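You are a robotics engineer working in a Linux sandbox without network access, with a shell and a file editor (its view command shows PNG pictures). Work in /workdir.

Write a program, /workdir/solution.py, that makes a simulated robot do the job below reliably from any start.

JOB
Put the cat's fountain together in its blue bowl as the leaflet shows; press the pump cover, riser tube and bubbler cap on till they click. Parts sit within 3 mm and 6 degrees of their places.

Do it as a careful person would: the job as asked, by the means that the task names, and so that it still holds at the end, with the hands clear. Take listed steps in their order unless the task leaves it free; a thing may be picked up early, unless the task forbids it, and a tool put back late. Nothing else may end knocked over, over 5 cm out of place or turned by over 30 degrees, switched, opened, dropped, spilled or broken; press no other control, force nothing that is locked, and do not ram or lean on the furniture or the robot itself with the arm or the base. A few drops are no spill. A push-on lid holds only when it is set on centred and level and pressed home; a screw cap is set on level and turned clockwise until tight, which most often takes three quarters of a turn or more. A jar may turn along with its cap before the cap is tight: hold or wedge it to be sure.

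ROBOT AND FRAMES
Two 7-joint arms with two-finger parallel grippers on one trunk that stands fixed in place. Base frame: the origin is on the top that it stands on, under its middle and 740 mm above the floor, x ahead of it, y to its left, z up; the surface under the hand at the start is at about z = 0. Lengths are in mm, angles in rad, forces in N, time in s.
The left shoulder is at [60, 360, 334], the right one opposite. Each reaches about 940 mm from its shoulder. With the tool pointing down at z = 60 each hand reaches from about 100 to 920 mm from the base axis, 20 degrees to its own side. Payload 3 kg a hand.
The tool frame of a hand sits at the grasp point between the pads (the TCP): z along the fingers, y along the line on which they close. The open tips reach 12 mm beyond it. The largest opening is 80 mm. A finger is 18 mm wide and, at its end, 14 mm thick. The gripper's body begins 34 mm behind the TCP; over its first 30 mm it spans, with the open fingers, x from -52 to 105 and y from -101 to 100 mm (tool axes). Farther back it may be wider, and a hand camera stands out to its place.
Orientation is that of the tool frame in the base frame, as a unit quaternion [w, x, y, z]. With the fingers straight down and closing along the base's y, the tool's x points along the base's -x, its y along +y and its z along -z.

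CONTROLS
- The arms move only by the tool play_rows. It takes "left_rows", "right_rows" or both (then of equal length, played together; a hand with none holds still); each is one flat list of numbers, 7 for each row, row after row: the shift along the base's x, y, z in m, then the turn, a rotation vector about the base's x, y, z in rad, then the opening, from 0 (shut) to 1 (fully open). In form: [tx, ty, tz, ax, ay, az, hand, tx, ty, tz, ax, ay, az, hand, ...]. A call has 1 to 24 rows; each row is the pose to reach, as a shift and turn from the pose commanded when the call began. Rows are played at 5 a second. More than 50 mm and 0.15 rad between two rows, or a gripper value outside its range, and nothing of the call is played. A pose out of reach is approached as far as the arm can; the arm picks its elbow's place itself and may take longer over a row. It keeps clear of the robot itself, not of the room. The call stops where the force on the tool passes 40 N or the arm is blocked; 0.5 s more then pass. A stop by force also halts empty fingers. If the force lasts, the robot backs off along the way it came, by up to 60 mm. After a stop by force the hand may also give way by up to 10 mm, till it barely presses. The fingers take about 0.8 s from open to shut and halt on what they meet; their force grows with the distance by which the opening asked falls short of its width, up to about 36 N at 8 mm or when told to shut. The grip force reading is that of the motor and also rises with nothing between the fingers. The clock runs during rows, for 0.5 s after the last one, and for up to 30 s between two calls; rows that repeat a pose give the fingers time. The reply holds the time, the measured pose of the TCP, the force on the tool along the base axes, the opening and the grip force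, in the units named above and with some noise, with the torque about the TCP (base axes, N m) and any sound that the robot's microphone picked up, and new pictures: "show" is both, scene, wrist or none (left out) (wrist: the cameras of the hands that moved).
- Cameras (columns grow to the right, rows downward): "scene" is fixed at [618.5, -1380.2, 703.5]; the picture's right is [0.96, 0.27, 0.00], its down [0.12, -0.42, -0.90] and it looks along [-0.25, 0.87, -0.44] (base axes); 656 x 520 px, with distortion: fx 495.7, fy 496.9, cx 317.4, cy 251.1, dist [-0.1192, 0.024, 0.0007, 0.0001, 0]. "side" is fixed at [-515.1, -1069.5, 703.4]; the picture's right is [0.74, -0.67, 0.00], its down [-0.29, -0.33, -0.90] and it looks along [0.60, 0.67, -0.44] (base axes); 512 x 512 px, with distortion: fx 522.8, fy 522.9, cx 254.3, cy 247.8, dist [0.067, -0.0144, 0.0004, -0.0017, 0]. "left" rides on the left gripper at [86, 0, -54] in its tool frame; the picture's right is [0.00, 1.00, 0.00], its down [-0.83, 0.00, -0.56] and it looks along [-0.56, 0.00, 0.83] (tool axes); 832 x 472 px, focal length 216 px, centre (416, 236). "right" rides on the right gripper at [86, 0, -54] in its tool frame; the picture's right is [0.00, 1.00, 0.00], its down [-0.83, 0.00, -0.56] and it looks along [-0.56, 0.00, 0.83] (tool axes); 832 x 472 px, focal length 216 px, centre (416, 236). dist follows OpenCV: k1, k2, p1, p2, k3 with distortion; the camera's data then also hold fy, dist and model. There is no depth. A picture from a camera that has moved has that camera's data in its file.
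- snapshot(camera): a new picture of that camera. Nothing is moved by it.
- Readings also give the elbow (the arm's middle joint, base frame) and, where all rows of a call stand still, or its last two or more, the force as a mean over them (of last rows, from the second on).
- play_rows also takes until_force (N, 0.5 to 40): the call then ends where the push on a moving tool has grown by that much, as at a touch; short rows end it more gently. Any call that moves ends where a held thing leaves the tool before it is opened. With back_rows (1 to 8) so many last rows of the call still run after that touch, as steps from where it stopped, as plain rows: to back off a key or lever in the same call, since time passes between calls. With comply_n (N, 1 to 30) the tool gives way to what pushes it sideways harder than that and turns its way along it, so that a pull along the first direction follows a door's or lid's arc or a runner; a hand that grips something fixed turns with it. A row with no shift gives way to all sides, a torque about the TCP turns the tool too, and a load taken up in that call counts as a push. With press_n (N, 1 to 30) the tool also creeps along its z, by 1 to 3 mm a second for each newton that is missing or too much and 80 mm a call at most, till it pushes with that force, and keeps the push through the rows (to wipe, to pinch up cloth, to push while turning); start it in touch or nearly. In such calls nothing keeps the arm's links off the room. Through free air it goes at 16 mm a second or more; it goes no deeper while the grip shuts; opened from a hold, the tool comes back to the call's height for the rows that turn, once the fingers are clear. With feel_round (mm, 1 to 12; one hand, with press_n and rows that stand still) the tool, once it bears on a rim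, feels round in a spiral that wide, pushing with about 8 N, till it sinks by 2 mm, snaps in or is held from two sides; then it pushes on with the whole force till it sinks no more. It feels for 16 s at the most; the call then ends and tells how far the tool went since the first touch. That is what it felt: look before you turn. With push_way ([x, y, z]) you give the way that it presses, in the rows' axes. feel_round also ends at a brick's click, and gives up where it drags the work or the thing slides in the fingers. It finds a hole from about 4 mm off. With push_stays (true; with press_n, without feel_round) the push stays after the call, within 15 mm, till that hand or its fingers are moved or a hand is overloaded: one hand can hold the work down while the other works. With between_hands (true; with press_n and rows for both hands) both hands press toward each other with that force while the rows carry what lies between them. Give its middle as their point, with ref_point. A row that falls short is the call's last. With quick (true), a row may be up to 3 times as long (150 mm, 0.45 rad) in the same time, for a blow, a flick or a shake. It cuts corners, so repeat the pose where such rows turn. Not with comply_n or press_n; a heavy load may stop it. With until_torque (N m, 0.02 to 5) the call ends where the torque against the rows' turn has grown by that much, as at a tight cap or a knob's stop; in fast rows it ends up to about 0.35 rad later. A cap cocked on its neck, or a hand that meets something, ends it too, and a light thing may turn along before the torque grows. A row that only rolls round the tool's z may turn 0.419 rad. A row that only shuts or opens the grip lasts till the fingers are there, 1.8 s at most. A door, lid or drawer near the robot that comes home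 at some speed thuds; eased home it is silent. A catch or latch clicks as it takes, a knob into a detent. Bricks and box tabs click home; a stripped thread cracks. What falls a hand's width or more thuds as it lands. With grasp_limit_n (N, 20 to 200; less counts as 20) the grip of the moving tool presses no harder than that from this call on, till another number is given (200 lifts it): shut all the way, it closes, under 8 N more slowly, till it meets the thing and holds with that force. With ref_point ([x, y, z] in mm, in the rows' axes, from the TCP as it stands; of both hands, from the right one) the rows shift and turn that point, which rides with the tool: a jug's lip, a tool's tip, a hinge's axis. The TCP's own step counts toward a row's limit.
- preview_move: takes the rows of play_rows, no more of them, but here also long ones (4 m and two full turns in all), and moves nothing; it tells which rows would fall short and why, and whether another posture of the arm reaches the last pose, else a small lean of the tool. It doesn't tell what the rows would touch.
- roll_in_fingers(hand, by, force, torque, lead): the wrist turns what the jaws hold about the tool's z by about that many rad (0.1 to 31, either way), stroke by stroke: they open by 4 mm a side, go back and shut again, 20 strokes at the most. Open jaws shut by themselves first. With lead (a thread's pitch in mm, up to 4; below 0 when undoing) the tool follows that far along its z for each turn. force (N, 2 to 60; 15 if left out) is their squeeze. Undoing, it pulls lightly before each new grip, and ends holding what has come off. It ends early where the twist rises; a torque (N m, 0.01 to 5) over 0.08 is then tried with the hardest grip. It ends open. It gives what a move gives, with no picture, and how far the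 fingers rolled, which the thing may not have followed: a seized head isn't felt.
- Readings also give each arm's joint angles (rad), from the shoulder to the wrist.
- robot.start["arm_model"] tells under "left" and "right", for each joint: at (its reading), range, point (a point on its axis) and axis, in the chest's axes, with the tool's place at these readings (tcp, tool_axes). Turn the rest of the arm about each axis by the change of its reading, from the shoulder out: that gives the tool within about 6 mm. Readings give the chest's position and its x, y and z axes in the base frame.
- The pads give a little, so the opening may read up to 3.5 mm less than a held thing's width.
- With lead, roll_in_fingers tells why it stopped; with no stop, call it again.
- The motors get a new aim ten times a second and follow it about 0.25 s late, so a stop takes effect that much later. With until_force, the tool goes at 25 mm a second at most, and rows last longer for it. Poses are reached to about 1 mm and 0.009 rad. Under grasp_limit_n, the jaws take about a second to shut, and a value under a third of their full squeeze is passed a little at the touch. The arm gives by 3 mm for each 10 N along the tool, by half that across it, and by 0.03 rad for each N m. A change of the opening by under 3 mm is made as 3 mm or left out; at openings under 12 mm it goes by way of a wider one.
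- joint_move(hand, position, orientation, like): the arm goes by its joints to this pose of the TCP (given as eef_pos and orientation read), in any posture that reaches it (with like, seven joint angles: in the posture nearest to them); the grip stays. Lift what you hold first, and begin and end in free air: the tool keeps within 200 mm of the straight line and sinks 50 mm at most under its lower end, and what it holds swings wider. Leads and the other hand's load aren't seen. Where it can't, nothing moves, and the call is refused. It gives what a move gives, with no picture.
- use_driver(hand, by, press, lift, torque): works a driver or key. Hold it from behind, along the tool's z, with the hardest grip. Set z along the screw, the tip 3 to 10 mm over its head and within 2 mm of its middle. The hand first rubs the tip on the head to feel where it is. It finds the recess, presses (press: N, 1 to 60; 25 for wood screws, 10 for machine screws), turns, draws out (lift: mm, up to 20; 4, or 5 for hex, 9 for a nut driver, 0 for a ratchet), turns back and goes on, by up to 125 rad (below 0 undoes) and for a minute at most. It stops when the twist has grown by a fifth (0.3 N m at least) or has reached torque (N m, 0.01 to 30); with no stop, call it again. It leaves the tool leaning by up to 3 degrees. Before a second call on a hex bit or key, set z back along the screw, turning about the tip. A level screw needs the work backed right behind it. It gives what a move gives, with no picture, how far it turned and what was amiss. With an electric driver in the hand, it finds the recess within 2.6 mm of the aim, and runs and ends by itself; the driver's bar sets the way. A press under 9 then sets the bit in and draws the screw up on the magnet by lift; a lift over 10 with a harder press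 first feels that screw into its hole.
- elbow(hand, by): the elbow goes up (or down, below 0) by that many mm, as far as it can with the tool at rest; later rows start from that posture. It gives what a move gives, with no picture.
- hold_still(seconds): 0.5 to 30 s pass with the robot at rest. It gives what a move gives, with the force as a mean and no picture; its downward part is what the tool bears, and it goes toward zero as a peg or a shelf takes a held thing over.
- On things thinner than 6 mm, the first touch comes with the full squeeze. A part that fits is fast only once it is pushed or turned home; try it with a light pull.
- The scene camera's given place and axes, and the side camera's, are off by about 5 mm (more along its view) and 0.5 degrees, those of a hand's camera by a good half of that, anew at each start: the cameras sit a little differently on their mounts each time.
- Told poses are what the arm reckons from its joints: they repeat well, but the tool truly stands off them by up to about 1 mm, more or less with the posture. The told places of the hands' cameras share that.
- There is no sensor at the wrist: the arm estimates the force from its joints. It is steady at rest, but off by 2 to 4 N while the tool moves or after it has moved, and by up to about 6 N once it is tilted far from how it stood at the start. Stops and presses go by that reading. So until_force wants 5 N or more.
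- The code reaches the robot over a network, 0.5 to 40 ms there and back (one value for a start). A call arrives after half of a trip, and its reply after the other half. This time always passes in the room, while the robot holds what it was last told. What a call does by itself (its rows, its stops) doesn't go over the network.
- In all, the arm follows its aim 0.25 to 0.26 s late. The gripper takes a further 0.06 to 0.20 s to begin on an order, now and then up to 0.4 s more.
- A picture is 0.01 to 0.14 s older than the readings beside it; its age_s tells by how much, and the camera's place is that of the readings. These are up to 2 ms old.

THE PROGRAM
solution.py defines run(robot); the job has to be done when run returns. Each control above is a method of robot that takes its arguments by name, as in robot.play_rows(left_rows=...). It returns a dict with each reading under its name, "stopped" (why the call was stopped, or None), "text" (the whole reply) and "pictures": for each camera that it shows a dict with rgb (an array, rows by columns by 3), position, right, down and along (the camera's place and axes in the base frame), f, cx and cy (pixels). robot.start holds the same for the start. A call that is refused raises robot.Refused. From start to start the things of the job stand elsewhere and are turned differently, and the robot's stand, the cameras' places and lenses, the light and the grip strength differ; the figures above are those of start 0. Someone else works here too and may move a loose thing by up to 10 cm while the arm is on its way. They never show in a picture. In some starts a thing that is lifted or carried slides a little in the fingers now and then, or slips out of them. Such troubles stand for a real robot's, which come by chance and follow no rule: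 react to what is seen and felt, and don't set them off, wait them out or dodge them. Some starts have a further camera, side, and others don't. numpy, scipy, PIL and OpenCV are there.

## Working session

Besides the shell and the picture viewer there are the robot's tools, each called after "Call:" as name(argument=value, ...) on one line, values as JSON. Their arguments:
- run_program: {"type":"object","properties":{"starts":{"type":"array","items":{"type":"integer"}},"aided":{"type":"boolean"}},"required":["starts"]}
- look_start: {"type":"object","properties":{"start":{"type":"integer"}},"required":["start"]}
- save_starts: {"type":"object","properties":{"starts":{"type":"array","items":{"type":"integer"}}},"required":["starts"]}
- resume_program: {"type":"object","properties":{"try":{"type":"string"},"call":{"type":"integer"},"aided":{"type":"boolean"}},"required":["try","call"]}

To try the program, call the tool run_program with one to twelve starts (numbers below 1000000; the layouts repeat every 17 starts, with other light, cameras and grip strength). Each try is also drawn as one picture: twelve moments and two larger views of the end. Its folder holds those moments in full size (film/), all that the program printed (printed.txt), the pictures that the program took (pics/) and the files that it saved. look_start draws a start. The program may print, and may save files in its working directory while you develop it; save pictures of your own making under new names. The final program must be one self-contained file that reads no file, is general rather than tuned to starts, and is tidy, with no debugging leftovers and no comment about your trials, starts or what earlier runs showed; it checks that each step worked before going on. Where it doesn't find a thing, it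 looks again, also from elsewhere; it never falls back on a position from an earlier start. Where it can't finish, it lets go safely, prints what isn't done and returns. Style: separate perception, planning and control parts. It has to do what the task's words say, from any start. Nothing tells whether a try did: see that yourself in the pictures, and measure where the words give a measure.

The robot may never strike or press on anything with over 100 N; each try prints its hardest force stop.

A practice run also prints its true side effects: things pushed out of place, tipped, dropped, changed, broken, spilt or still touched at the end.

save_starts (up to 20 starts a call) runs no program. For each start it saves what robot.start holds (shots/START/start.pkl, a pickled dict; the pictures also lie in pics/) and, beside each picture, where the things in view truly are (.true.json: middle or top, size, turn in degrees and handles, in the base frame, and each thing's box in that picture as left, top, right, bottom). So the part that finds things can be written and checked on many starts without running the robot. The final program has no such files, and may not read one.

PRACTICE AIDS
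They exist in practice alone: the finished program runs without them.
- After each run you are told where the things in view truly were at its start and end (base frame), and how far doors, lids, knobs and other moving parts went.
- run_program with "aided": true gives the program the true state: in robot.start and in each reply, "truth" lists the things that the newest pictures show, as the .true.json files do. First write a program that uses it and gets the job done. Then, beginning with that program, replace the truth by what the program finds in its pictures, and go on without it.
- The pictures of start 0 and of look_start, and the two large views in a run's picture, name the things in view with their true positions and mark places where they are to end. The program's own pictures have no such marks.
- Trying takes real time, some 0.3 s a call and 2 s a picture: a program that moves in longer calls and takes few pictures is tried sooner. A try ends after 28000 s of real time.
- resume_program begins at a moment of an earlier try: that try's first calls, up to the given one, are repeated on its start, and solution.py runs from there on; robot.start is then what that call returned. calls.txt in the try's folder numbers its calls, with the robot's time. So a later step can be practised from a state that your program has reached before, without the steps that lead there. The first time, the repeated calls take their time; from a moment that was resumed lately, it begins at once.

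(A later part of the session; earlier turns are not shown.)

```bash
cd /workdir && cat src/d2_handling.py
```

```text
def rings_of(thing):
    """Upright rings and cylinders that cover a thing."""
    kind, (x, y, z) = thing.kind, thing.pose.at
    if kind is BOWL:
        return [(x, y, 86.8, 92, -100, 60), (x, y, 77.8, 92, -100, 36), solid(x, y, 80, 6), solid(x, y, 19.5, 12)]
    if thing.tilt < 0.2:
        return [solid(x, y, radius, z + top) for radius, top in kind.bulk]
    radius, length = kind.shape.radius, kind.shape.height
    stations = thing.pose.to_outer(np.linspace(0, length, int(length / radius) + 2)[:, None] * UP)
    return [solid(x, y, radius, z + radius * np.sin(thing.tilt)) for x, y, z in stations]


@dataclass
class Table:
    """What stands where: the bowl with what is fitted in it, and the loose things."""
    leaflet_x: float = 500.0
    fitted: list = field(default_factory=list)
    loose: list = field(default_factory=list)
    unexplained: np.ndarray = field(default_factory=lambda: np.zeros((0, 3)))

    def things(self, without=None):
        return [thing for thing in self.fitted + self.loose if thing is not without]

    def find(self, kind):
        return next((thing for thing in self.things() if thing.kind is kind), None)

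    def is_bare(self, place, radius):
        return np.count_nonzero(apart(self.unexplained, place) < radius) < 4 + radius / 6

    def in_bowl(self, place):
        return apart(place, self.find(BOWL).middle) < BOWL.shape.radius

    def update(self, thing, seen):
        for things in (self.fitted, self.loose):
            things[:] = [seen if other is thing else other for other in things]

    def move_bowl(self, place):
        """Note a new place of the bowl; what is fitted in it goes along."""
        shift = (place - self.find(BOWL).pose.at) * (1, 1, 0)
        self.fitted = [thing.shifted(shift) for thing in self.fitted]

    def seat_of(self, part):
        """Where a part belongs; the holder's wells go to the left and right, as in the leaflet."""
        guide, bowl = self.find(part.guide).pose, self.find(BOWL).pose
        places = [bowl.at + side * guide.axes @ WELL_AT.at for side in (1, -1)] if part is CARTRIDGE else [guide.at]
        place = next(place for place in places
                     if not any(other.kind is part and apart(place, other.middle) < 20 for other in self.fitted))
        return upright((*place[:2], part.seat), np.pi / 2)


@dataclass
class Station:
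    """Where a part is taken or set down.

    way lists shifts from the frame, along which the hand comes in; joints is its posture at the first of them.
    """
    frame: Pose
    way: list
    joints: np.ndarray


@dataclass
class Transfer:
    """One grip on a part, from one station to another."""
    grip: Pose
    take: Station
    put: Station


class Handling:
    """Chooses viewpoints, grips and stations."""
    TURNS = np.radians(np.arange(0, 360, 15))
    SIDE_HOLDS = [(0.65, 2), (0.65, 6), (0.35, 6), (0.65, 9), (0.1, 9), (0.65, 11), (0.65, 12.5)]
    HIGHEST_THING = RISER.shape.height

    def __init__(self, planner, table, other_arm):
        self.planner, self.table, self.other_arm = planner, table, other_arm

    def around(self, opening, without=None, held=None):
        """The surroundings of the open hand, or of the hand with a thing that is given in the tool frame."""
        hand = hand_points(opening)
        if held:
            skin = np.vstack([circle(radius, z, 16) for radius, top in held.kind.bulk for z in (0, top)])
            hand = np.vstack([hand, held.pose.to_outer(skin)])
        rings = [ring for thing in self.table.things(without) for ring in rings_of(thing)]
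        return Surroundings(rings, self.table.leaflet_x, self.other_arm, hand)

    def aloft(self):
        """The surroundings of an open hand that keeps above whatever may stand on the table."""
        return replace(self.around(FULL_OPENING), floor=self.HIGHEST_THING, travel_gap=NARROW_GAP)

    def posture(self, poses, near):
        """The best posture for any of these poses above the table, or None."""
        best = self.planner.best_path([[pose] for pose in poses], self.aloft(), near)

    def shows(self, tool, target, thing):
        """Whether nothing but a thing itself stands between the camera and a point of it."""
        rings = self.around(FULL_OPENING, thing).rings + self.planner.foot[1:]
        ray = np.linspace(tool.to_outer(CAMERA_AT), target, 40)
        return gap_to_rings(ray[np.linalg.norm(ray - target, axis=1) > 24], rings).min() > 6

    @staticmethod
    def aimed_at(target, distance, headings, leans):
        """Poses of the tool in which the camera looks at a point from a distance."""
        turns = [tool_axes(heading, np.radians(lean)) for heading in headings for lean in leans]
        return [Pose(target - axes @ (CAMERA_AT + distance * CAMERA_ALONG), axes) for axes in turns]

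    def viewpoint(self, thing, near, earlier=()):
        """A posture for a close and new view of a thing, or None; if possible a free view, and a slanting one."""
        poses = self.aimed_at(thing.middle, 155 + thing.kind.size, self.TURNS, (-54, -44, -34, -24, -14, 0))
        poses = [pose for pose in poses
                 if all(np.linalg.norm(pose.to_outer(CAMERA_AT) - view.camera.at) > 90 for view in earlier)]
        free = [pose for pose in poses if self.shows(pose, thing.middle, thing)]
        slanting = [pose for pose in free if pose.axes[2] @ CAMERA_ALONG > -0.95]
        postures = (self.posture(choice, near) for choice in (slanting, free, poses))
        return next((joints for joints in postures if joints is not None), None)

    def _station(self, choices, grip, around, near, least_gap=1.5):
        """The best among several (frame, way) choices, or None."""
        paths = []
        for frame, way in choices:
            corners = [frame.shifted(step).carrying(grip) for step in (*way, 0 * UP)]
            paths.append(corners[:1] + [pose for a, b in zip(corners, corners[1:]) for pose in a.line_to(b, 7)])
        best = self.planner.best_path(paths, around, near, least_gap)
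        return best and Station(*choices[best[0]], best[1])

    def _above(self, part, place):
        """The rise that takes the fingers off a part at a place, and the part off what it is sunk in or threaded on."""
        tops = [other.pose.at[2] + other.kind.shape.height for other in self.table.fitted
                if apart(other.middle, place) < (BOWL.shape.radius if other.kind is BOWL else 20)]
        return max(max(tops, default=0) + 9 - place[2], part.rise) * UP

    def _take(self, thing, pose, turns, grip, near):
        """The hand arrives where the camera sees the part."""
        part, above = thing.kind, self._above(thing.kind, pose.at)
        frames = [pose.carrying(upright((0, 0, 0), turn)) for turn in turns]
        choices = [(frame, [above, 12 * UP]) for frame in frames if self.table.in_bowl(pose.at)
                   or self.shows(frame.shifted(above).carrying(grip), pose.to_outer(part.tips * UP), thing)]
        return self._station(choices, grip, self.around(part.opening, thing), near)

    def _put(self, thing, seat, turns, grip, near):
        """A wide part arrives to one side of its seat, so that the camera can see past it."""
        part, above = thing.kind, self._above(thing.kind, seat.at)
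        frames = [seat.carrying(upright((0, 0, 0), turn)) for turn in turns]
        if part.wide:
            choices = [(frame, [above + side * frame.axes[:, 1], above]) for frame in frames for side in (110, -110)]
        else:
            choices = [(frame, [above]) for frame in frames]
        return self._station(choices, grip, self.around(part.width + 8, thing), near)

    def is_clear(self, thing, frame, grip):
        """Whether the open hand has room to grip a thing in this frame."""
        poses = [frame.shifted(z * UP).carrying(grip) for z in (0, thing.kind.rise)]
        room, foot = self.planner.hand_gaps(poses, self.around(thing.kind.opening, thing))
        return room.min() > 1 and foot.min() > 0.5

    def fitting(self, thing, near):
        """A transfer of an upright part to its seat, or None."""
        part, seat = thing.kind, self.table.seat_of(thing.kind)
        inward = self.table.find(BOWL).pose.at - seat.at
        for grip in map(part.grip, part.leans):
            turns = list(np.arctan2(inward[1], inward[0]) - yaw_of(seat) + np.radians([0, 10, -10, 20, -20])
                         if part is CARTRIDGE else self.TURNS)
            while put := self._put(thing, seat, turns, grip, near):
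                turn = yaw_of(put.frame) - yaw_of(seat)
                if take := self._take(thing, thing.pose, [turn, turn + np.pi] if part is HOLDER else self.TURNS,
                                      grip, put.joints):
                    return Transfer(grip, take, put)
                turns = [other for other in turns if part is HOLDER and np.cos(other - turn) < 0.999]
        return None

    def _handy_spots(self, thing, near):
        """Free spots on the table, the nearest first, from which a part can be taken with its own grip."""
        part = thing.kind
        rings = self.around(FULL_OPENING, thing).rings + self.planner.foot[1:]
        for reach in (25, 45, 70, 100, 130, 160, 200, 240, 280):
            for spot in thing.middle * (1, 1, 0) + circle(reach, 0, 16):
                if (gap_to_rings(spot[None] + 3 * UP, rings) > part.size + 15
                        and self.table.is_bare(spot, part.size + 15)
                        and all(self._take(thing, upright(spot + shift), self.TURNS, part.grip(part.leans[0]), near)
                                for shift in (0, *circle(8, 0, 4)))):
                    yield spot

    def _stand(self, thing, grip, near):
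        """A station at which a part that is held with this grip can be stood on the table, or None."""
        around = self.around(thing.kind.opening, thing)
        stations = (self._station([(upright(spot, turn), [50 * UP]) for turn in self.TURNS], grip, around, near)
                    for spot in islice(self._handy_spots(thing, near), 20))
        return next(filter(None, stations), None)

    def _slight_take(self, thing, near):
        """A grip and a station for lifting a part out of a tight place, or None.

        The way out draws back as it rises, which unfolds the arm.
        """
        part, around = thing.kind, self.around(thing.kind.opening, thing)
        inward = thing.pose.to_inner(self.planner.foot_centre)
        frames = [thing.pose.carrying(upright((0, 0, 0), np.arctan2(inward[1], inward[0]) + turn)) for turn in self.TURNS]
        for grip in (part.slight_grip(lean, reach) for reach in (14, 10, 6.5) for lean in (-45, -55, -35, -62, 20)):
            backs = [-unit(frame.carrying(grip).axes[:, 2] * (1, 1, 0)) for frame in frames]
            choices = [(frame, [65 * UP + 20 * back, 25 * UP + 4 * back]) for frame, back in zip(frames, backs)]
            if station := self._station(choices, grip, around, near, least_gap=3.0):
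                return grip, station
        return None

    def staging(self, thing, near):
        """A transfer to a handy spot for a part that cannot be taken as it must be held, or None."""
        if thing.fallen:
            return self._righting(thing, near)
        if not (found := self._slight_take(thing, near)):
            return None
        grip, take = found
        put = self._stand(thing, grip, take.joints)
        return put and Transfer(grip, take, put)

    def _tippings(self, thing, pose, near, tip=True):
        """Ways to take a fallen part at a pose: a grip, a station, and the tilt at which to set it down.

        With tip, the wrist stands a lying part up, or lays an upturned one on its side, and gravity may do the rest.
        """
        part, lying, around = thing.kind, Thing(thing.kind, pose), self.around(thing.kind.opening, thing)
        headings = self.TURNS if np.sin(lying.tilt) < 0.2 else [np.arctan2(*pose.axes[1::-1, 2])]
        tilts = np.pi / 2 + np.arange(0, 0.35, 0.1) if lying.tilt > 2 else np.arange(0, 0.38 * part.tipping_angle, 0.1)
        leans = sorted(np.radians(np.arange(-60, 46, 5)), key=abs)
        spins = [0.0] if len(headings) > 1 else [0.0, 0.17, -0.17, 0.33, -0.33]
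        way = [(75 if self.table.in_bowl(pose.at) else 50) * UP]
        for spin, tilt, hold, lean, side in product(spins, tilts if tip else [lying.tilt], self.SIDE_HOLDS, leans, (1, -1)):
            grip = part.side_grip(lean + side * lying.tilt, *hold)
            landing = part.resting(0 * UP, 0.0, side * tilt).carrying(grip)
            if landing.axes[2, 2] > -0.5 or landing.to_outer(around.hand)[:, 2].min() < 2.5:
                continue
            frames = [part.centred(lying.middle, heading + np.pi * (side < 0), side * lying.tilt)
                      .carrying(upright(0 * UP, spin)) for heading in headings]
            if station := self._station([(frame, way) for frame in frames], grip, around, near):
                yield grip, station, side * tilt

    def _righting(self, thing, near):
        """A transfer that stands a fallen part up, or else leaves it lying better for that; or None."""
        part, around = thing.kind, self.around(thing.kind.opening, thing)
        for tip in (True, False):
            ways = list(islice(self._tippings(thing, thing.pose, near, tip), 3))
            spots = islice(self._handy_spots(thing, near), 0, 24 if ways else 0, 2)
            for spot, (grip, take, tilt) in ((spot, way) for spot in spots for way in ways):
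                choices = [(part.resting(spot, turn, tilt), [50 * UP]) for turn in self.TURNS]
                while put := self._station(choices, grip, around, take.joints):
                    if abs(tilt) < 0.5 or any(self._tippings(thing, put.frame, put.joints)):
                        return Transfer(grip, take, put)
                    choices = [choice for choice in choices if choice[0] is not put.frame]
        return None

    def sliding(self, shift, near):
        """A station at which the hand, holding the bowl's rim, has slid it by a shift; or None.

        It holds the bowl at the front or else at the back if it can, so that the bowl does not swing round.
        """
        bowl = self.table.find(BOWL)
        rings = [ring for thing in self.table.loose for ring in rings_of(thing)] + self.planner.foot[1:]
        track = np.linspace(bowl.pose.at, bowl.pose.at + shift, 8) + 2 * UP
        gaps = np.minimum(gap_to_rings(track, rings), self.table.leaflet_x - track[:, 0]) - BOWL.shape.radius
        if gaps.min() < min(gaps[0] - 1, 6) or not self.table.is_bare(track[-1], BOWL.shape.radius):
            return None
        ahead, around = np.arctan2(shift[1], shift[0]) - np.pi / 2, self.around(RIM_OPENING, bowl)
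        stations = (self._station([(upright(track[-1] * (1, 1, 0), ahead + turn), [30 * UP - shift, -shift])
                                   for turn in turns], RIM_GRIP, around, near, least_gap=3.0)
                    for turns in (self.TURNS[[0, 1, -1]], self.TURNS[[11, 12, 13]], self.TURNS))
        return next(filter(None, stations), None)

    def making_room(self, thing, near):
        """The least shift of the bowl after which a part beside it can be lifted out, or None."""
        bowl = self.table.find(BOWL).pose.at
        if self.table.in_bowl(thing.middle):
            return None
        for distance in (45, 70, 95):
            shifts = sorted(circle(distance, 0, 24), key=lambda shift: -apart(bowl + shift, thing.middle))[:10]
            free = (shift for shift in shifts if self.sliding(shift, near))
            for shift in islice(free, 2):
                table = replace(self.table)
                table.move_bowl(bowl + shift)
                after = Handling(self.planner, table, self.other_arm)
                if (any(after._tippings(thing, thing.pose, near, tip=False)) if thing.fallen
                        else after._slight_take(thing, near)):
                    return shift
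        return None
```

```bash
cd /workdir && cat src/d1_plan.py
```

```text
# ======================================================================================
# Planning
# ======================================================================================

class Kinematics:
    """Closed-form kinematics of one arm; its posture is left free by sampling the last joint."""
    UPPER_ARM = np.array([82.5, 0.0, 316.0])
    FOREARM = np.array([-82.5, 0.0, 384.0])
    WRIST_TO_TCP = np.array([-88.0, 0.0, 207.0])

    def __init__(self, model, chest):
        self.shoulder = np.add(model["point"][0], chest)
        self.low, self.high = np.array(model["range"]).T
        self.signs = np.ones(7)
        self.signs[::2] = np.sign(model["axis"][0][2])

    def links(self, joints):
        """Axes and origin of the seven links, for an array of postures."""
        angles = np.asarray(joints, float) * self.signs
        axes = [turn_about(2, angles[..., 0])]
        for k in range(1, 7):
            axes.append(axes[-1] @ turn_about(1 if k % 2 else 2, angles[..., k]))
        elbow = self.shoulder + axes[2] @ self.UPPER_ARM
        wrist = elbow + axes[3] @ self.FOREARM
        shoulder = np.broadcast_to(self.shoulder, elbow.shape)
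        tcp = wrist + axes[5] @ self.WRIST_TO_TCP
        return list(zip(axes, [shoulder, shoulder, elbow, elbow, wrist, wrist, tcp]))

    def tool(self, joints):
        axes, at = self.links(joints)[-1]
        return Pose(at, axes)

    def room_in_joints(self, joints):
        return np.minimum(joints - self.low, self.high - joints).min(axis=-1)

    def postures(self, pose, samples=160):
        """Postures within the joint ranges that bring the tool to a pose."""
        q7 = np.linspace(self.low[6], self.high[6], samples) * self.signs[6]
        wrist_axes = pose.axes @ turn_about(2, -q7)
        to_shoulder = self.shoulder - pose.at + wrist_axes @ self.WRIST_TO_TCP
        seen = np.einsum("nji,nj->ni", wrist_axes, to_shoulder)
        upper, fore = np.linalg.norm(self.UPPER_ARM), np.linalg.norm(self.FOREARM)
        kink = np.arctan2(*self.UPPER_ARM[::2]) - np.arctan2(*self.FOREARM[::2])
        found = []
        with np.errstate(invalid="ignore"):
            q4 = kink + np.arccos(((seen ** 2).sum(1) - upper ** 2 - fore ** 2) / (2 * upper * fore))
            wanted = -(turn_about(1, -q4) @ self.UPPER_ARM + self.FOREARM)
            spread = np.arccos(wanted[:, 2] / np.hypot(seen[:, 0], seen[:, 2]))
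            for wrist_side in (1, -1):
                q6 = np.arctan2(-seen[:, 0], seen[:, 2]) + wrist_side * spread
                q6 = (q6 + np.pi / 2) % (2 * np.pi) - np.pi / 2
                bent = np.einsum("nij,nj->ni", turn_about(1, q6), seen)
                q5 = np.angle(np.exp(1j * (np.arctan2(wanted[:, 1], wanted[:, 0])
                                           - np.arctan2(bent[:, 1], bent[:, 0]))))
                arm = wrist_axes @ turn_about(1, -q6) @ turn_about(2, -q5) @ turn_about(1, -q4)
                for side in (1, -1):
                    q1 = np.arctan2(side * arm[:, 1, 2], side * arm[:, 0, 2])
                    q2 = side * np.arccos(arm[:, 2, 2])
                    q3 = np.arctan2(side * arm[:, 2, 1], -side * arm[:, 2, 0])
                    found.append(np.c_[q1, q2, q3, q4, q5, q6, q7] * self.signs)
        found = np.vstack(found)
        return found[self.room_in_joints(found) > 0]


PALM_EDGES = np.vstack([np.linspace((x, -102, -36), (x, 102, -36), 48) for x in (-19, 19)])
HAND_POINTS = np.vstack([
    box_edges((-19, -102, -115), (19, 102, -36), 14),
    PALM_EDGES,
    *(np.linspace((x, 0, -36), (x, 0, -115), 18) for x in (-19, 19)),
    box_edges((-53, -16, -85), (-28, 16, -46), 7),
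    box_edges((-13, -13, -13), (13, 13, 13), 7) @ turn_about(1, 0.593) + (93, 0, -66),
    np.linspace((30, 0, -90), (78, 0, -66), 12),
])
FINGER_POINTS = np.vstack([box_edges(low, high, 8) for low, high in FINGER_BOXES])

# Balls that cover the arm: link, centre in the link's frame, radius.
ARM_BALLS = np.array([
    (0, 0, 0, -160, 62), (0, 0, -10, -110, 62), (0, 0, -45, -60, 60), (0, 0, -72, 0, 64),
    (1, 0, 72, 0, 64), (1, 0, 45, 60, 60), (1, 0, 10, 110, 60), (1, 0, 0, 170, 60),
    (2, -82, 0, -100, 56), (2, -55, 30, -50, 56), (2, 0, 55, 0, 58),
    (3, 0, -55, 0, 58), (3, -55, -30, 55, 56), (3, -82, 0, 100, 56),
    (4, 0, 0, -230, 57), (4, 0, 30, -190, 46), (4, 0, 75, -130, 36), (4, 0, 85, -70, 38),
    (4, 0, 80, 0, 54), (4, 0, 35, 0, 54),
    (5, 0, -5, 0, 54), (5, -45, 0, 0, 54), (5, -88, 0, -30, 52), (5, -88, 0, 20, 50),
    (6, 0, 0, -140, 50), (6, 0, -70, -132, 28)], float)


def hand_points(opening):
    """Points on the gripper, in the tool frame."""
    finger = FINGER_POINTS + (0, opening / 2, 0)
    return np.vstack([HAND_POINTS, finger, finger * (1, -1, 1)])


def arm_balls(kinematics, joints):
    """The centres of the balls, for an array of postures."""
    return np.concatenate([ARM_BALLS[ARM_BALLS[:, 0] == link, 1:4] @ axes.swapaxes(-1, -2) + at[..., None, :]
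                           for link, (axes, at) in enumerate(kinematics.links(joints))], axis=-2)


def gap_between(centres, radii, other_centres, other_radii):
    """For each posture, the smallest gap between two sets of balls."""
    spans = np.linalg.norm(centres[:, :, None] - other_centres[..., None, :, :], axis=-1)
    return (spans - other_radii - np.reshape(radii, (-1, 1))).min(axis=(1, 2))


def solid(x, y, radius, top, bottom=-100.0):
    """An upright cylinder, as a row of the obstacle table."""
    return x, y, -1000.0, radius, bottom, top


def gap_to_rings(points, rings):
    """Distance from each point to the nearest upright ring (x, y, inner, outer, bottom, top)."""
    xs, ys, zs = np.ascontiguousarray(np.moveaxis(points, -1, 0), np.float32)
    nearest = np.full(xs.shape, np.inf, np.float32)
    for x, y, inner, outer, bottom, top in np.asarray(rings, np.float32):
        out = np.sqrt((xs - x) ** 2 + (ys - y) ** 2)
        across, upward = np.maximum(inner - out, out - outer), np.maximum(bottom - zs, zs - top)
        outside = np.sqrt(np.maximum(across, 0) ** 2 + np.maximum(upward, 0) ** 2)
        nearest = np.minimum(nearest, outside + np.minimum(np.maximum(across, upward), 0))
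    return nearest


WIDE_GAP, NARROW_GAP = 25.0, 12.0


@dataclass
class Surroundings:
    """What an arm must keep clear of, and the shape that it has meanwhile."""
    rings: list
    leaflet_x: float
    other_arm: np.ndarray
    hand: np.ndarray
    travel_gap: float = WIDE_GAP
    floor: float = 0.0


class Planner:
    """Postures and collision-free ways for one arm."""
    FINGER_MARGIN = 1.9
    LEAFLET_HEIGHT = 270.0
    LEAFLET_NORMAL = np.array([-0.87, 0.0, 0.49])
    MAST = [solid(0, 0, 60, 130), solid(-40, 0, 50, 400), solid(-100, 0, 50, 950)]

    def __init__(self, kinematics):
        self.kinematics = kinematics
        x, y, _ = kinematics.shoulder
        self.foot_centre = np.array([x + 5.5, y + 6.2, 0])
        self.foot = [solid(*self.foot_centre[:2], 96.5, 161, 32), solid(x, y, 80, 40), solid(x - 60, y, 100, 100)]
        self.random = np.random.default_rng(0)
        self.refused = []

    def _gap_to_room(self, points, around):
        leaflet = np.maximum((points - (around.leaflet_x, 0, 0)) @ self.LEAFLET_NORMAL,
                             points[..., 2] - self.LEAFLET_HEIGHT)
        return np.minimum(gap_to_rings(points, around.rings + self.MAST), leaflet)

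    def hand_gaps(self, poses, around):
        """For each tool pose, the hand's gap to the room and to the arm's foot.

        The palm is too long to sink into any ring, so for it they count as filled.
        """
        points, palms = (np.stack([pose.to_outer(part) for pose in poses]) for part in (around.hand, PALM_EDGES))
        filled = [solid(x, y, outer, top) for x, y, _, outer, _, top in around.rings] + self.MAST
        room = np.hstack([self._gap_to_room(points, around), points[..., 2] - around.floor, gap_to_rings(palms, filled)])
        foot = gap_to_rings(points, self.foot) - self.FINGER_MARGIN * (around.hand[:, 2] > -30)
        return room.min(1), foot.min(1)

    @staticmethod
    def _shoulder_gaps(balls):
        """For each posture, the gap that the wrist leaves to the shoulder, beyond what the robot insists on."""
        link, radii = ARM_BALLS[:, 0], ARM_BALLS[:, 4] + np.where(ARM_BALLS[:, 0] == 4, 20, 10)
        return gap_between(balls[:, link >= 4], radii[link >= 4], balls[:, link <= 1], ARM_BALLS[link <= 1, 4])

    def arm_gaps(self, joints, around):
        """For each posture, the gaps of the links to all else, and of the hand to the upper arm."""
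        balls, radii = arm_balls(self.kinematics, joints), ARM_BALLS[:, 4]
        outer, root = ARM_BALLS[:, 0] >= 2, ARM_BALLS[:, 0] <= 1
        axes, at = self.kinematics.links(joints)[-1]
        hand = around.hand[::4] @ axes.transpose(0, 2, 1) + at[:, None]
        return np.column_stack([
            (self._gap_to_room(balls[:, outer], around) - radii[outer]).min(1),
            (balls[:, outer, 2] - around.floor - radii[outer]).min(1),
            (gap_to_rings(balls[:, outer], self.foot) - radii[outer]).min(1),
            self._shoulder_gaps(balls),
            gap_between(hand, 10, balls[:, root], radii[root]),
            gap_between(balls[:, outer], radii[outer], around.other_arm, 110.0),
            *(200 * (np.abs(joints - refused)[:, 1:6].max(1) - 0.15) for refused in self.refused)])

    def gaps(self, joints, around):
        """For each posture, the gaps of the hand and of the links, each kind in its own column."""
        axes, at = self.kinematics.links(joints)[-1]
        points = around.hand @ axes.transpose(0, 2, 1) + at[:, None]
        return np.column_stack([self._gap_to_room(points, around).min(1), points[..., 2].min(1) - around.floor,
                                gap_to_rings(points, self.foot).min(1), self.arm_gaps(joints, around)])

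    def posture_for(self, poses, around, near):
        """The best posture at the first pose from which the arm can follow the others.

        Returns its merit and its joints, or None.
        """
        chain = [self.kinematics.postures(poses[0])]
        steady = np.ones(len(chain[0]), bool)
        for pose in poses[1:]:
            options = self.kinematics.postures(pose)
            if not len(options) or not len(chain[0]):
                return None
            change = np.linalg.norm(chain[-1][:, None] - options, axis=-1)
            steady &= change.min(1) < 0.8
            chain.append(options[change.argmin(1)])
        chain = np.stack(chain, 1)[steady]
        room = self.kinematics.room_in_joints(chain).min(1)
        merit = (100 * np.minimum(room, 0.25) - 10 * np.abs(chain[:, 0, 1])
                 - np.linalg.norm((chain[:, 0] - near) * (4, 4, 4, 4, 5, 4, 1), axis=1))
        free = self._shoulder_gaps(arm_balls(self.kinematics, chain.reshape(-1, 7))).reshape(chain.shape[:2]) > 0
        best = [k for k in np.argsort(-merit) if room[k] > 0.02 and free[k].all()][:60:2]
        if not best:
            return None
        gaps = self.arm_gaps(chain[best].reshape(-1, 7), around).reshape(len(best), -1).min(1)
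        merit = np.where(gaps > 0, merit[best] + 0.7 * np.minimum(gaps, 30), -np.inf)
        k = merit.argmax()
        return (merit[k], chain[best[k], 0]) if gaps[k] > 0 else None

    def best_path(self, paths, around, near, least_gap=1.5):
        """Among several paths of the tool, the best that is clear: (its index, the first posture)."""
        if not paths:
            return None
        found = []
        last_room, last_foot = self.hand_gaps([path[-1] for path in paths], around)
        for index, path in enumerate(paths):
            if last_room[index] < least_gap or last_foot[index] < 0.5:
                continue
            room, foot = (gaps.min() for gaps in self.hand_gaps(path, around))
            choice = room >= least_gap and foot >= 0.5 and self.posture_for(path[:-1:4] + path[-1:], around, near)
            if choice:
                found.append((choice[0] + 1.5 * min(room, 15) + min(foot, 10), index, choice[1]))
        return next(((index, joints) for _, index, joints in sorted(found, reverse=True)[:3]
                     if self._within_reach(joints, around, near)), None)

    def _within_reach(self, joints, around, near):
        """A posture close to something may lie in a pocket into which no way leads."""
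        return (self.arm_gaps(joints[None], around)[0, 0] > NARROW_GAP
                or self.route(near, joints, replace(around, travel_gap=NARROW_GAP)))

    def route(self, start, goal, around, level=False):
        """Postures to pass on a clear way between two postures, or None.

        Near an end that is tight, the way may be as tight.  With level, the tool keeps its lean
        and stays low, so that what it holds remains upright.
        """
        nodes = np.array([start, goal])
        ends = [self.kinematics.tool(joints) for joints in nodes]
        end_gaps = self.gaps(nodes, around)
        tight_ends = np.minimum(end_gaps, np.maximum(end_gaps.min(1, keepdims=True), 5))
        ceiling = max(pose.at[2] for pose in ends) + 80

        def clear(way):
            axes, at = self.kinematics.links(way)[-1]
            if level and (at[:, 2].max() > ceiling or (axes[:, 2] @ ends[0].axes[2]).min() < 0.9):
                return False
            leeway = 40 * np.abs(way[:, None] - nodes[:2]).max(-1, keepdims=True) + tight_ends - 2
            return (self.gaps(way, around) >= np.minimum(leeway.min(1), around.travel_gap)).all()

        verdicts = {}
        for _ in range(5):
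            way = self._shortest_way(nodes, clear, verdicts)
            if way:
                return way
            more = [self._level_posture(start, goal, *ends) if level else self._any_posture(start, goal)
                    for _ in range(40)]
            nodes = np.vstack([nodes, *(joints for joints in more if joints is not None and clear(joints[None]))])
        return None

    def _any_posture(self, start, goal):
        joints = start + self.random.random() * (goal - start)
        joints += self.random.normal(size=7) * self.random.uniform(0.1, 0.7)
        return np.clip(joints, self.kinematics.low + 0.08, self.kinematics.high - 0.08)

    def _level_posture(self, start, goal, first, last):
        share = np.clip(self.random.uniform(-0.2, 1.2), 0, 1)
        between = start + share * (goal - start)
        at = first.at + share * (last.at - first.at)
        at[:2] += self.random.normal(size=2) * self.random.uniform(0, 70)
        at[2] = self.random.uniform(at[2], max(first.at[2], last.at[2]) + 45)
        turn = heading_of(self.kinematics.tool(between).axes) - heading_of(first.axes) + 0.3 * self.random.normal()
        options = self.kinematics.postures(Pose(at, turn_about(2, turn) @ first.axes), 60)
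        options = options[self.kinematics.room_in_joints(options) > 0.04]
        return options[np.linalg.norm(options - between, axis=1).argmin()] if len(options) else None

    def _shortest_way(self, nodes, clear, verdicts):
        """The shortest clear way from the first node to the second; steps are checked only as needed."""
        tools = self.kinematics.links(nodes)[-1][1]
        lengths = (0.3 + np.linalg.norm((nodes[:, None] - nodes) * (1, 1, 1, 1, 1, 1, 0.3), axis=-1) ** 1.3
                   + np.linalg.norm(tools[:, None] - tools, axis=-1) / 200)
        for _ in range(200):
            for step in (step for step, good in verdicts.items() if not good):
                lengths[step] = lengths[step[::-1]] = np.inf
            before, way = dijkstra(lengths, indices=1, return_predecessors=True)[1], [0]
            if before[0] < 0:
                return None
            while way[-1] != 1:
                way.append(before[way[-1]])
            for step in zip(way, way[1:]):
                if step not in verdicts:
                    a, b = nodes[list(step)]
                    verdicts[step] = all(clear(np.linspace(a, b, count))
                                         for count in (5, int(np.abs(a - b).max() / 0.03) + 2))
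                if not verdicts[step]:
                    break
            else:
                return list(nodes[way[1:]])
        return None
```

```bash
cd /workdir && cat src/c1_view.py src/c2_fit.py
```

```text
# ======================================================================================
# Perception
# ======================================================================================

def sample(image, pixels):
    """Values of an image at an array of (column, row) places."""
    flat = pixels.reshape(-1, 2).astype(np.float32)
    padded = np.vstack([flat, np.zeros((-len(flat) % 1000, 2), np.float32)]).reshape(-1, 1000, 2)
    values = cv2.remap(image, padded, None, cv2.INTER_CUBIC, borderMode=cv2.BORDER_REPLICATE)
    return values.reshape(-1, image.shape[2])[:len(flat)].reshape(pixels.shape[:-1] + (-1,))


class View:
    """One picture of a hand camera, with the state of the hand that took it."""
    LAST_FREE_ROW = 412
    GRIPPER_BODY = np.s_[-30:-8, 250:-250]

    def __init__(self, picture, tool, opening, mount):
        axes = np.column_stack([picture["right"], picture["down"], picture["along"]])
        self.told = Pose(np.array(picture["position"], float), Rotation.from_matrix(axes).as_matrix())
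        self.mount_at(mount)
        self.tool, self.opening = tool, opening
        self.focal, self.centre = picture["f"], np.array([picture["cx"], picture["cy"]]) - 0.5
        self.rgb = picture["rgb"].astype(np.float32)
        self.light = self.rgb ** 2
        smooth = cv2.GaussianBlur(self.rgb, (0, 0), 0.7)
        across, down = cv2.Sobel(smooth, -1, 1, 0) / 8, cv2.Sobel(smooth, -1, 0, 1) / 8
        energy = (across ** 2 + down ** 2).sum(-1)
        doubled_angle = ((across + 1j * down) ** 2).sum(-1)
        self.edge_field = (doubled_angle / (energy + 0.6 * cv2.blur(energy, (5, 5)) + 6)).astype(np.complex64)

    def mount_at(self, mount):
        """Place the camera by its true pose in its told one."""
        self.camera = self.told.carrying(mount)

    @cached_property
    def tint(self):
        """For each pixel, its colour as the catalogue gives colours."""
        smooth = cv2.GaussianBlur(self.rgb, (0, 0), 0.8) + 8
        red, green, blue = np.log(smooth / np.median(smooth[self.GRIPPER_BODY], axis=(0, 1))).transpose(2, 0, 1)
        return np.dstack([red - green, blue - green, (red + green + blue) / 3])

    def likeness(self, colour):
        """For each pixel, how near it comes to a colour: from 0 to 1."""
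        middle, spread = np.float32(colour)
        return np.exp(-0.5 * (((self.tint - middle) / spread) ** 2).sum(-1))

    @cached_property
    def ground(self):
        """For each pixel, how much it looks like the table or the bowl."""
        return np.maximum(self.likeness(WOOD), self.likeness(BLUE))

    def novelty(self, earlier_views):
        """For each pixel, how much it differs from an earlier picture from the same place, if any: from 0 to 1."""
        earlier = next((view for view in earlier_views if np.linalg.norm(view.camera.at - self.camera.at) < 8), None)
        if not earlier:
            return np.zeros(self.rgb.shape[:2])
        pixels = np.dstack(np.indices(self.rgb.shape[:2])[::-1])
        rays = np.dstack([(pixels - self.centre) / self.focal, np.ones(pixels.shape[:2])])
        change = self.tint - sample(earlier.tint, earlier.project(self.camera.to_outer(rays * self.camera.at[2])))
        change -= np.median(change, axis=(0, 1))
        return minimum_filter(1 - np.exp(-((change / np.float32((0.15, 0.15, 0.2))) ** 2).sum(-1)), 3)

    def read(self, image, pixels):
        """The values of an image of the picture's size at the nearest pixels."""
        columns = np.clip(pixels[..., 0] + 0.5, 0, image.shape[1] - 1).astype(int)
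        rows = np.clip(pixels[..., 1] + 0.5, 0, image.shape[0] - 1).astype(int)
        return image[rows, columns]

    def mean_round(self, image, places, offsets):
        """For each place, the mean of an image at some points round it."""
        return self.read(image, self.project(places[..., None, :] + offsets)).mean(-1)

    def pixels(self, points_in_camera):
        return points_in_camera[..., :2] / np.maximum(points_in_camera[..., 2:], 1) * self.focal + self.centre

    def project(self, points):
        return self.pixels(self.camera.to_inner(points))

    def in_frame(self, pixels):
        return ((pixels > 3) & (pixels < (self.rgb.shape[1] - 4, self.LAST_FREE_ROW))).all(-1)

    def in_sight(self, points, solids=()):
        """Which points are in the picture, hidden neither by the fingers nor by any (shape, pose)."""
        seen = self.in_frame(self.project(points))
        ranges = np.linalg.norm(points - self.camera.at, axis=1)
        rays = (points - self.camera.at) / ranges[:, None]
        eye, slopes = self.tool.to_inner(self.camera.at), rays @ self.tool.axes + 1e-9
        for low, high in FINGER_BOXES:
            box = np.array([low, high]) + (0, self.opening / 2, 0) + [[-1.5], [1.5]]
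            for corners in (box, box * (1, -1, 1)):
                crossings = (corners[:, None] - eye) / slopes
                seen &= crossings.min(0).max(1) > np.minimum(crossings.max(0).min(1), ranges)
        for shape, pose in solids:
            size = np.hypot(shape.radius, shape.height / 2)
            middle = pose.to_outer(shape.height / 2 * UP) - self.camera.at
            near = seen & (np.linalg.norm(np.cross(rays, middle), axis=1) < size)
            steps = np.minimum((rays[near] @ middle)[:, None] + np.arange(-size, size, 1.0), ranges[near, None] - 0.3)
            along = np.float32(rays[near] @ pose.axes)[:, None] * np.maximum(steps, 0, dtype=np.float32)[..., None]
            seen[near] = ~shape.contains(np.float32(pose.to_inner(self.camera.at)) + along).any(1)
        return seen

    def edges_of(self, shape, pose, others=(), spacing=3.0):
        """The visible edge points of a shape, some pixels apart, and their tangents; in its frame."""
        eye = pose.to_inner(self.camera.at)
        points, tangents = shape.edges(eye, spacing * np.linalg.norm(eye) / self.focal)
        solids = [(shape, pose)] + [(other.kind.shape.body, other.pose) for other in others]
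        seen = self.in_sight(pose.to_outer(points), solids)
        return points[seen], tangents[seen]

    def normals(self, points, tangents):
        """The pixels of edge points, and the direction across the edge there."""
        pixels = self.project(points)
        along = unit(self.project(points + 0.1 * tangents) - pixels)
        return pixels, along[:, ::-1] * (1, -1)

    def edge_match(self, pixels, normals):
        """How well the picture has edges at these pixels, across these normals: from -1 to 1."""
        return (self.read(self.edge_field, pixels) * (normals @ (1, -1j)) ** 2).real

    def nearest_edges(self, pixels, normals, reach):
        """How far along each normal the likeliest edge lies, and how distinct it is (0 to 1)."""
        offsets = np.arange(-reach - 1, reach + 1.01, 0.25)
        line = pixels[:, None] + normals[:, None] * offsets[:, None]
        light = sum(sample(self.light, line + k * normals[:, None, ::-1] * (1, -1)) for k in (-1, 0, 1)) / 3
        level = np.sqrt(np.maximum(light, 1)).mean(axis=1, keepdims=True)
        contrast = np.linalg.norm((light[:, 4:] - light[:, :-4]) / (2 * level + 10), axis=-1)
        before, peak, after = contrast[:, :-2], contrast[:, 1:-1], contrast[:, 2:]
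        offsets = offsets[3:-3]
        merit = peak * ((peak > before) & (peak >= after)) * np.exp(-(offsets / reach) ** 2)
        best = np.arange(len(pixels)), merit.argmax(1)
        nudge = (after - before)[best] / np.maximum(2 * (2 * peak - before - after)[best], 1e-6)
        distinct = peak[best] ** 2 / (peak[best] ** 2 + 50) * (merit[best] > 0)
        return offsets[best[1]] + 0.25 * np.clip(nudge, -1, 1), distinct


def nudged(pose, change):
    """A pose after a shift (mm) and a turn (hundredths of a rad) in its own axes."""
    return pose.carrying(Pose(change[:3], Rotation.from_rotvec(change[3:] / 100).as_matrix()))


def best_shift(views, shape, pose, spans, others):
    """The pose, shifted along the base's axes to where the shape's edges match best, and that match."""
    nearest = min(np.linalg.norm(pose.at - view.camera.at) / view.focal for view in views)
    volume = np.prod([2 * span for span in spans if span])
    step = max(1.2 * nearest, (volume / 6000) ** (1 / np.count_nonzero(spans)))
    ticks = [step * np.arange(-int(span / step), int(span / step) + 1) for span in spans]
    shifts = np.stack(np.meshgrid(*ticks), -1).reshape(-1, 3)
    total, count = np.zeros(len(shifts)), 20
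    for view in views:
        points, tangents = view.edges_of(shape, pose, others, spacing=4.0)
        every = len(points) // 250 + 1
        points, tangents = pose.to_outer(points[::every]), tangents[::every] @ pose.axes.T
        moved = np.float32(view.camera.to_inner(points)) + np.float32(shifts @ view.camera.axes)[:, None]
        total += view.edge_match(view.pixels(moved), view.normals(points, tangents)[1]).sum(axis=1)
        count += len(points)
    return pose.shifted(shifts[total.argmax()]), total.max() / count


def best_turn(views, shape, pose):
    """The pose, turned about its own axis to where the shape's features match best."""
    turns = turn_about(2, np.arange(0, shape.period, 0.6 / shape.radius))
    total = np.zeros(len(turns))
    for view in views:
        points, tangents = shape.edges(pose.to_inner(view.camera.at), 2.0 + shape.radius / 50)
        for k, turn in enumerate(turns):
            turned = pose.to_outer(points @ turn.T)
            pixels, normals = view.normals(turned, tangents @ (pose.axes @ turn).T)
            total[k] += view.edge_match(pixels, normals)[view.in_sight(turned)].sum()
    return Pose(pose.at, pose.axes @ turns[total.argmax()])


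def settle(views, shape, place, spread, others=(), reaches=(3.0, 2.0, 1.5)):
    """Fit numbers so that the edges of a shape lie on those in the pictures.

    place(numbers, view) gives the poses of the camera and of the shape.  The numbers start at
    zero, with the given spread.  Returns them, and the share of edge points that fit.
    """
    numbers, stiffness = np.zeros(len(spread)), np.diag(np.maximum(spread, 1e-3) ** -2.0)
    for reach in reaches:
        found = []
        for view in views:
            view.camera, pose = place(numbers, view)
            points, tangents = view.edges_of(shape, pose, others, spacing=2.0)
            if len(points) < 12:
                continue
            pixels, normals = view.normals(pose.to_outer(points), tangents @ pose.axes.T)
            tries = [place(numbers + step, view) for step in 0.01 * np.eye(len(spread))]
            moved = np.array([view.pixels(camera.to_inner(pose.to_outer(points))) for camera, pose in tries])
            found.append((((moved - pixels) * normals).sum(-1).T / 0.01, *view.nearest_edges(pixels, normals, reach)))
        if not found:
            return numbers, 0.0
        slopes, offsets, weights = map(np.concatenate, zip(*found))
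        change = np.zeros(len(spread))
        for _ in range(6):
            trust = weights / (1 + (4 * (slopes @ change - offsets) / reach) ** 2)
            change = np.linalg.solve(slopes.T @ (slopes * trust[:, None]) + stiffness,
                                     slopes.T @ (trust * offsets) - stiffness @ numbers)
        numbers = numbers + change
    return numbers, float((weights * (np.abs(slopes @ change - offsets) < 0.7)).sum() / (len(weights) + 4))


def sight(views, guess, spans, spread, others=(), any_turn=False):
    """Search for a thing round its guessed pose, then fit it closely.

    spans is how far to search along the base's axes; spread is the trust in the outcome
    of that search: three shifts and two tilts, along and about those axes.
    """
    shape, pose = guess.kind.shape, guess.pose
    if any(spans):
        pose, _ = best_shift(views, shape.body if any_turn else shape, pose, spans, others)
    if any_turn and shape.period:
        pose, _ = best_shift(views, shape, best_turn(views, shape, pose), (2, 2, 0), others)

    def placed(numbers):
        spin = numbers[5] * pose.axes[:, 2]
        return pose.moved(numbers[:3], (np.r_[numbers[3:5], 0] + spin) / 100)

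    numbers, support = settle(views, shape, lambda numbers, view: (view.camera, placed(numbers)),
                              np.r_[spread, 10 if shape.period else 0], others)
    return Thing(guess.kind, placed(numbers), support)


def calibrate(views, bowl):
    """The camera's true pose in its told one, and the bowl, from several views of the empty bowl."""
    loosely = [sight([view], bowl, (12, 12, 9), (3, 3, 3, 2, 2)).pose for view in views]
    marks = np.array([(0, 0, 6), (0, 0, 60)])
    spread = np.array([3, 3, 4, 0.6, 0.6, 0.6, 10, 10])

    def place(numbers, view):
        return nudged(view.told, numbers[:6]), bowl.pose.shifted(np.r_[numbers[6:], 0])

    def misfit(numbers):
        gaps = [camera.to_inner(pose.to_outer(marks)) - view.camera.to_inner(seen.to_outer(marks))
                for view, seen in zip(views, loosely) for camera, pose in [place(numbers, view)]]
        return np.r_[np.ravel(gaps) / 0.4, numbers / spread]

    rough = least_squares(misfit, np.zeros(8), loss="soft_l1").x
    fine, support = settle(views, BOWL.shape, lambda numbers, view: place(rough + numbers, view), spread / 5)
    return nudged(Pose(np.zeros(3)), (rough + fine)[:6]), Thing(BOWL, place(rough + fine, views[0])[1], support)


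STANDING = (2, 2, 0.2, 0, 0)
LEVEL = (2, 2, 1, 0, 0)
ADRIFT = (2, 2, 2, 3, 3)
TUMBLED = (2, 2, 2, 10, 10)
GLIMPSED, SEEN = 0.29, 0.42


def borne_out(thing):
    """Whether a fit is good enough to believe; the black motor shows its edges only faintly."""
    return thing.support > (0.34 if thing.kind is MOTOR else SEEN)


def measurable(view, thing, others):
    """Whether enough of a thing should show in a picture to measure it."""
    return len(view.edges_of(thing.kind.shape, thing.pose, others, spacing=2.0)[0]) > 70


def track(view, guess, others, spans=(7, 7, 9), spread=ADRIFT, any_turn=False):
    """Fit a thing where it was last seen, unless it fits clearly better somewhere near."""
    near, far = (sight([view], guess, reach, spread, others, any_turn) for reach in ((0, 0, 0), spans))
    return far if far.support > near.support + 0.06 else near


def shown(view, image, points, things):
    """The mean of an image at those points that no thing hides, or 0."""
    seen = view.in_sight(points, [(thing.kind.shape.body, thing.pose) for thing in things])
    return view.read(image, view.project(points[seen])).sum() / max(seen.sum(), 1)


def has_its_colour(view, thing, others):
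    part, corners = thing.kind, thing.kind.shape.body.corners
    points = np.vstack([circle(radius, z) for radius, z in (corners + np.roll(corners, 2, axis=0)) / 2])
    likeness = np.maximum(view.likeness(part.colour), view.likeness(part.face or part.colour))
    return shown(view, np.sqrt(likeness), thing.pose.to_outer(points), others) > 0.3


def outline_match(view, thing, others):
    """How well the outline of a thing covers just what stands out from the ground near it: from 0 to 1."""
    eye, disc = view.camera.at, np.vstack([circle(k / 11, 0, 5 * k) for k in range(1, 12)])
    facing = Rotation.align_vectors(thing.middle - eye, UP)[0]
    points = eye + 1.4 * (thing.middle - eye + facing.apply(disc) * (1.5 * thing.kind.size + 4))
    small = [(other.kind.shape.body, other.pose) for other in others if not other.kind.wide]
    points = points[view.in_sight(points, small)]
    inside, pixels = ~view.in_sight(points, [(thing.kind.shape, thing.pose)]), view.project(points)
    if inside.all():
        return 0.0
    tints = view.read(view.tint, pixels)
    usual = np.exp(-0.5 * (((tints - np.median(tints[~inside], axis=0)) / (0.09, 0.09, 0.5)) ** 2).sum(-1))
    stands_out = np.clip(1.5 - 3 * np.maximum(usual, view.read(view.ground, pixels)), 0, 1)
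    return stands_out[inside].sum() / (np.maximum(stands_out, inside).sum() + 1)


def right_way_round(views, thing):
    """A thing whose ends differ mainly in colour, end for end if the pictures have it so."""
    part = thing.kind
    turned = replace(thing, pose=thing.pose.carrying(Pose(part.shape.height * UP, turn_about(0, np.pi))))
    face = circle(part.shape.radius / 2, part.shape.height + 1)

    def face_seen(way):
        points = way.pose.to_outer(face)
        return sum(shown(view, np.sqrt(view.likeness(part.face)) - 0.35, points, [way]) for view in views)

    return max(thing, turned, key=face_seen)


def merit(views, thing, others):
    """How well the pictures bear out a pose.  The tops of the parts have more edges to miss than their undersides."""
    outline = np.mean([outline_match(view, thing, others) for view in views])
    return thing.support + 0.6 * outline + 0.1 * (not thing.fallen)


def polished(views, fit, others):
    """A fit after small turns about its middle, as far as they help."""
    half = fit.kind.shape.height / 2 * UP
    for angle in (0.13, 0.13, 0.06):
        turns = Rotation.from_rotvec(circle(angle, 0, 4)).as_matrix()
        tries = [replace(fit, pose=fit.pose.carrying(Pose(half - turn @ half, turn))) for turn in turns]
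        fit = max(fit, *(sight(views, guess, (2, 2, 2), TUMBLED, others) for guess in tries),
                  key=lambda found: found.support)
    return fit


def best_fit(views, part, guesses, spans, others):
    """The best fit near any of some guessed poses that has the part's colour: (merit, thing)."""
    def best_first(things):
        return sorted(things, key=lambda thing: -merit(views, thing, others))

    rough = [Thing(part, *best_shift(views, part.shape.body, pose, spans, others)) for pose in guesses]
    rough.sort(key=lambda guess: -guess.support)
    fits = [sight(views, guess, (3, 3, 5), TUMBLED, others, any_turn=True)
            for guess in rough[:5] + best_first(rough[5:40])[:6]]
    fits = [fit for fit in fits if fit.support > GLIMPSED and any(has_its_colour(view, fit, others) for view in views)]
    fits = best_first(polished(views, fit, others) for fit in best_first(fits)[:4])
    return (merit(views, fits[0], others), fits[0]) if fits else (0.0, None)


def middle_by_colour(views, part, place):
    """The point near a place, at any height, at which the pictures show a patch of a part's colour and size."""
    points = place * (1, 1, 0) + np.mgrid[-40:41:4, -40:41:4, 8:130:4].reshape(3, -1).T
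    scores = np.zeros(len(points))
    for view in views:
        image = np.sqrt(view.likeness(part.colour)) * (1 - view.ground)
        facing = Rotation.align_vectors(place - view.camera.at, UP)[0]
        for share, weight in ((0.4, 1), (0.8, 1), (1.35, -1)):
            scores += weight * view.mean_round(image, points, facing.apply(circle(share * part.size, 0)))
    return points[scores.argmax()]


def likeliest_rest(views, guess, others):
    """A part that rests near a guess, on a level face or else perched on something; or None."""
    part, span = guess.kind, 12 + min(guess.kind.size, 40) / 2

    def slants(tilts, spacing):
        return [(heading, tilt) for tilt in tilts
                for heading in np.linspace(0, 2 * np.pi, int(2 * np.pi * np.sin(tilt) / spacing) + 1, endpoint=False)]

    level = [part.resting(guess.spot, *slant) for slant in slants(np.radians(part.rests), 4.5 / part.size)]
    score, best = best_fit(views, part, [guess.pose, *level], (span, span, 0), others)
    crowded = any(apart(other.middle, guess.spot) < other.kind.shape.radius + 2 * part.size for other in others)
    if score < 1.0 and crowded and len(views) > 1:
        middle, step = middle_by_colour(views, part, guess.spot), 7 / part.size
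        tilts = np.arange(0, max(np.radians(part.rests[-1]), 0.45), step)
        perched = [part.centred(middle, *slant) for slant in slants(tilts, step)]
        other_score, other = best_fit(views, part, perched, (span / 2,) * 3, others)
        if other_score > max(score + 0.1, 0.85):
            score, best = other_score, other
    if not best or (best.support < 0.52 and score < 1.0):
        return None
    return right_way_round(views, best) if part.face else best
```

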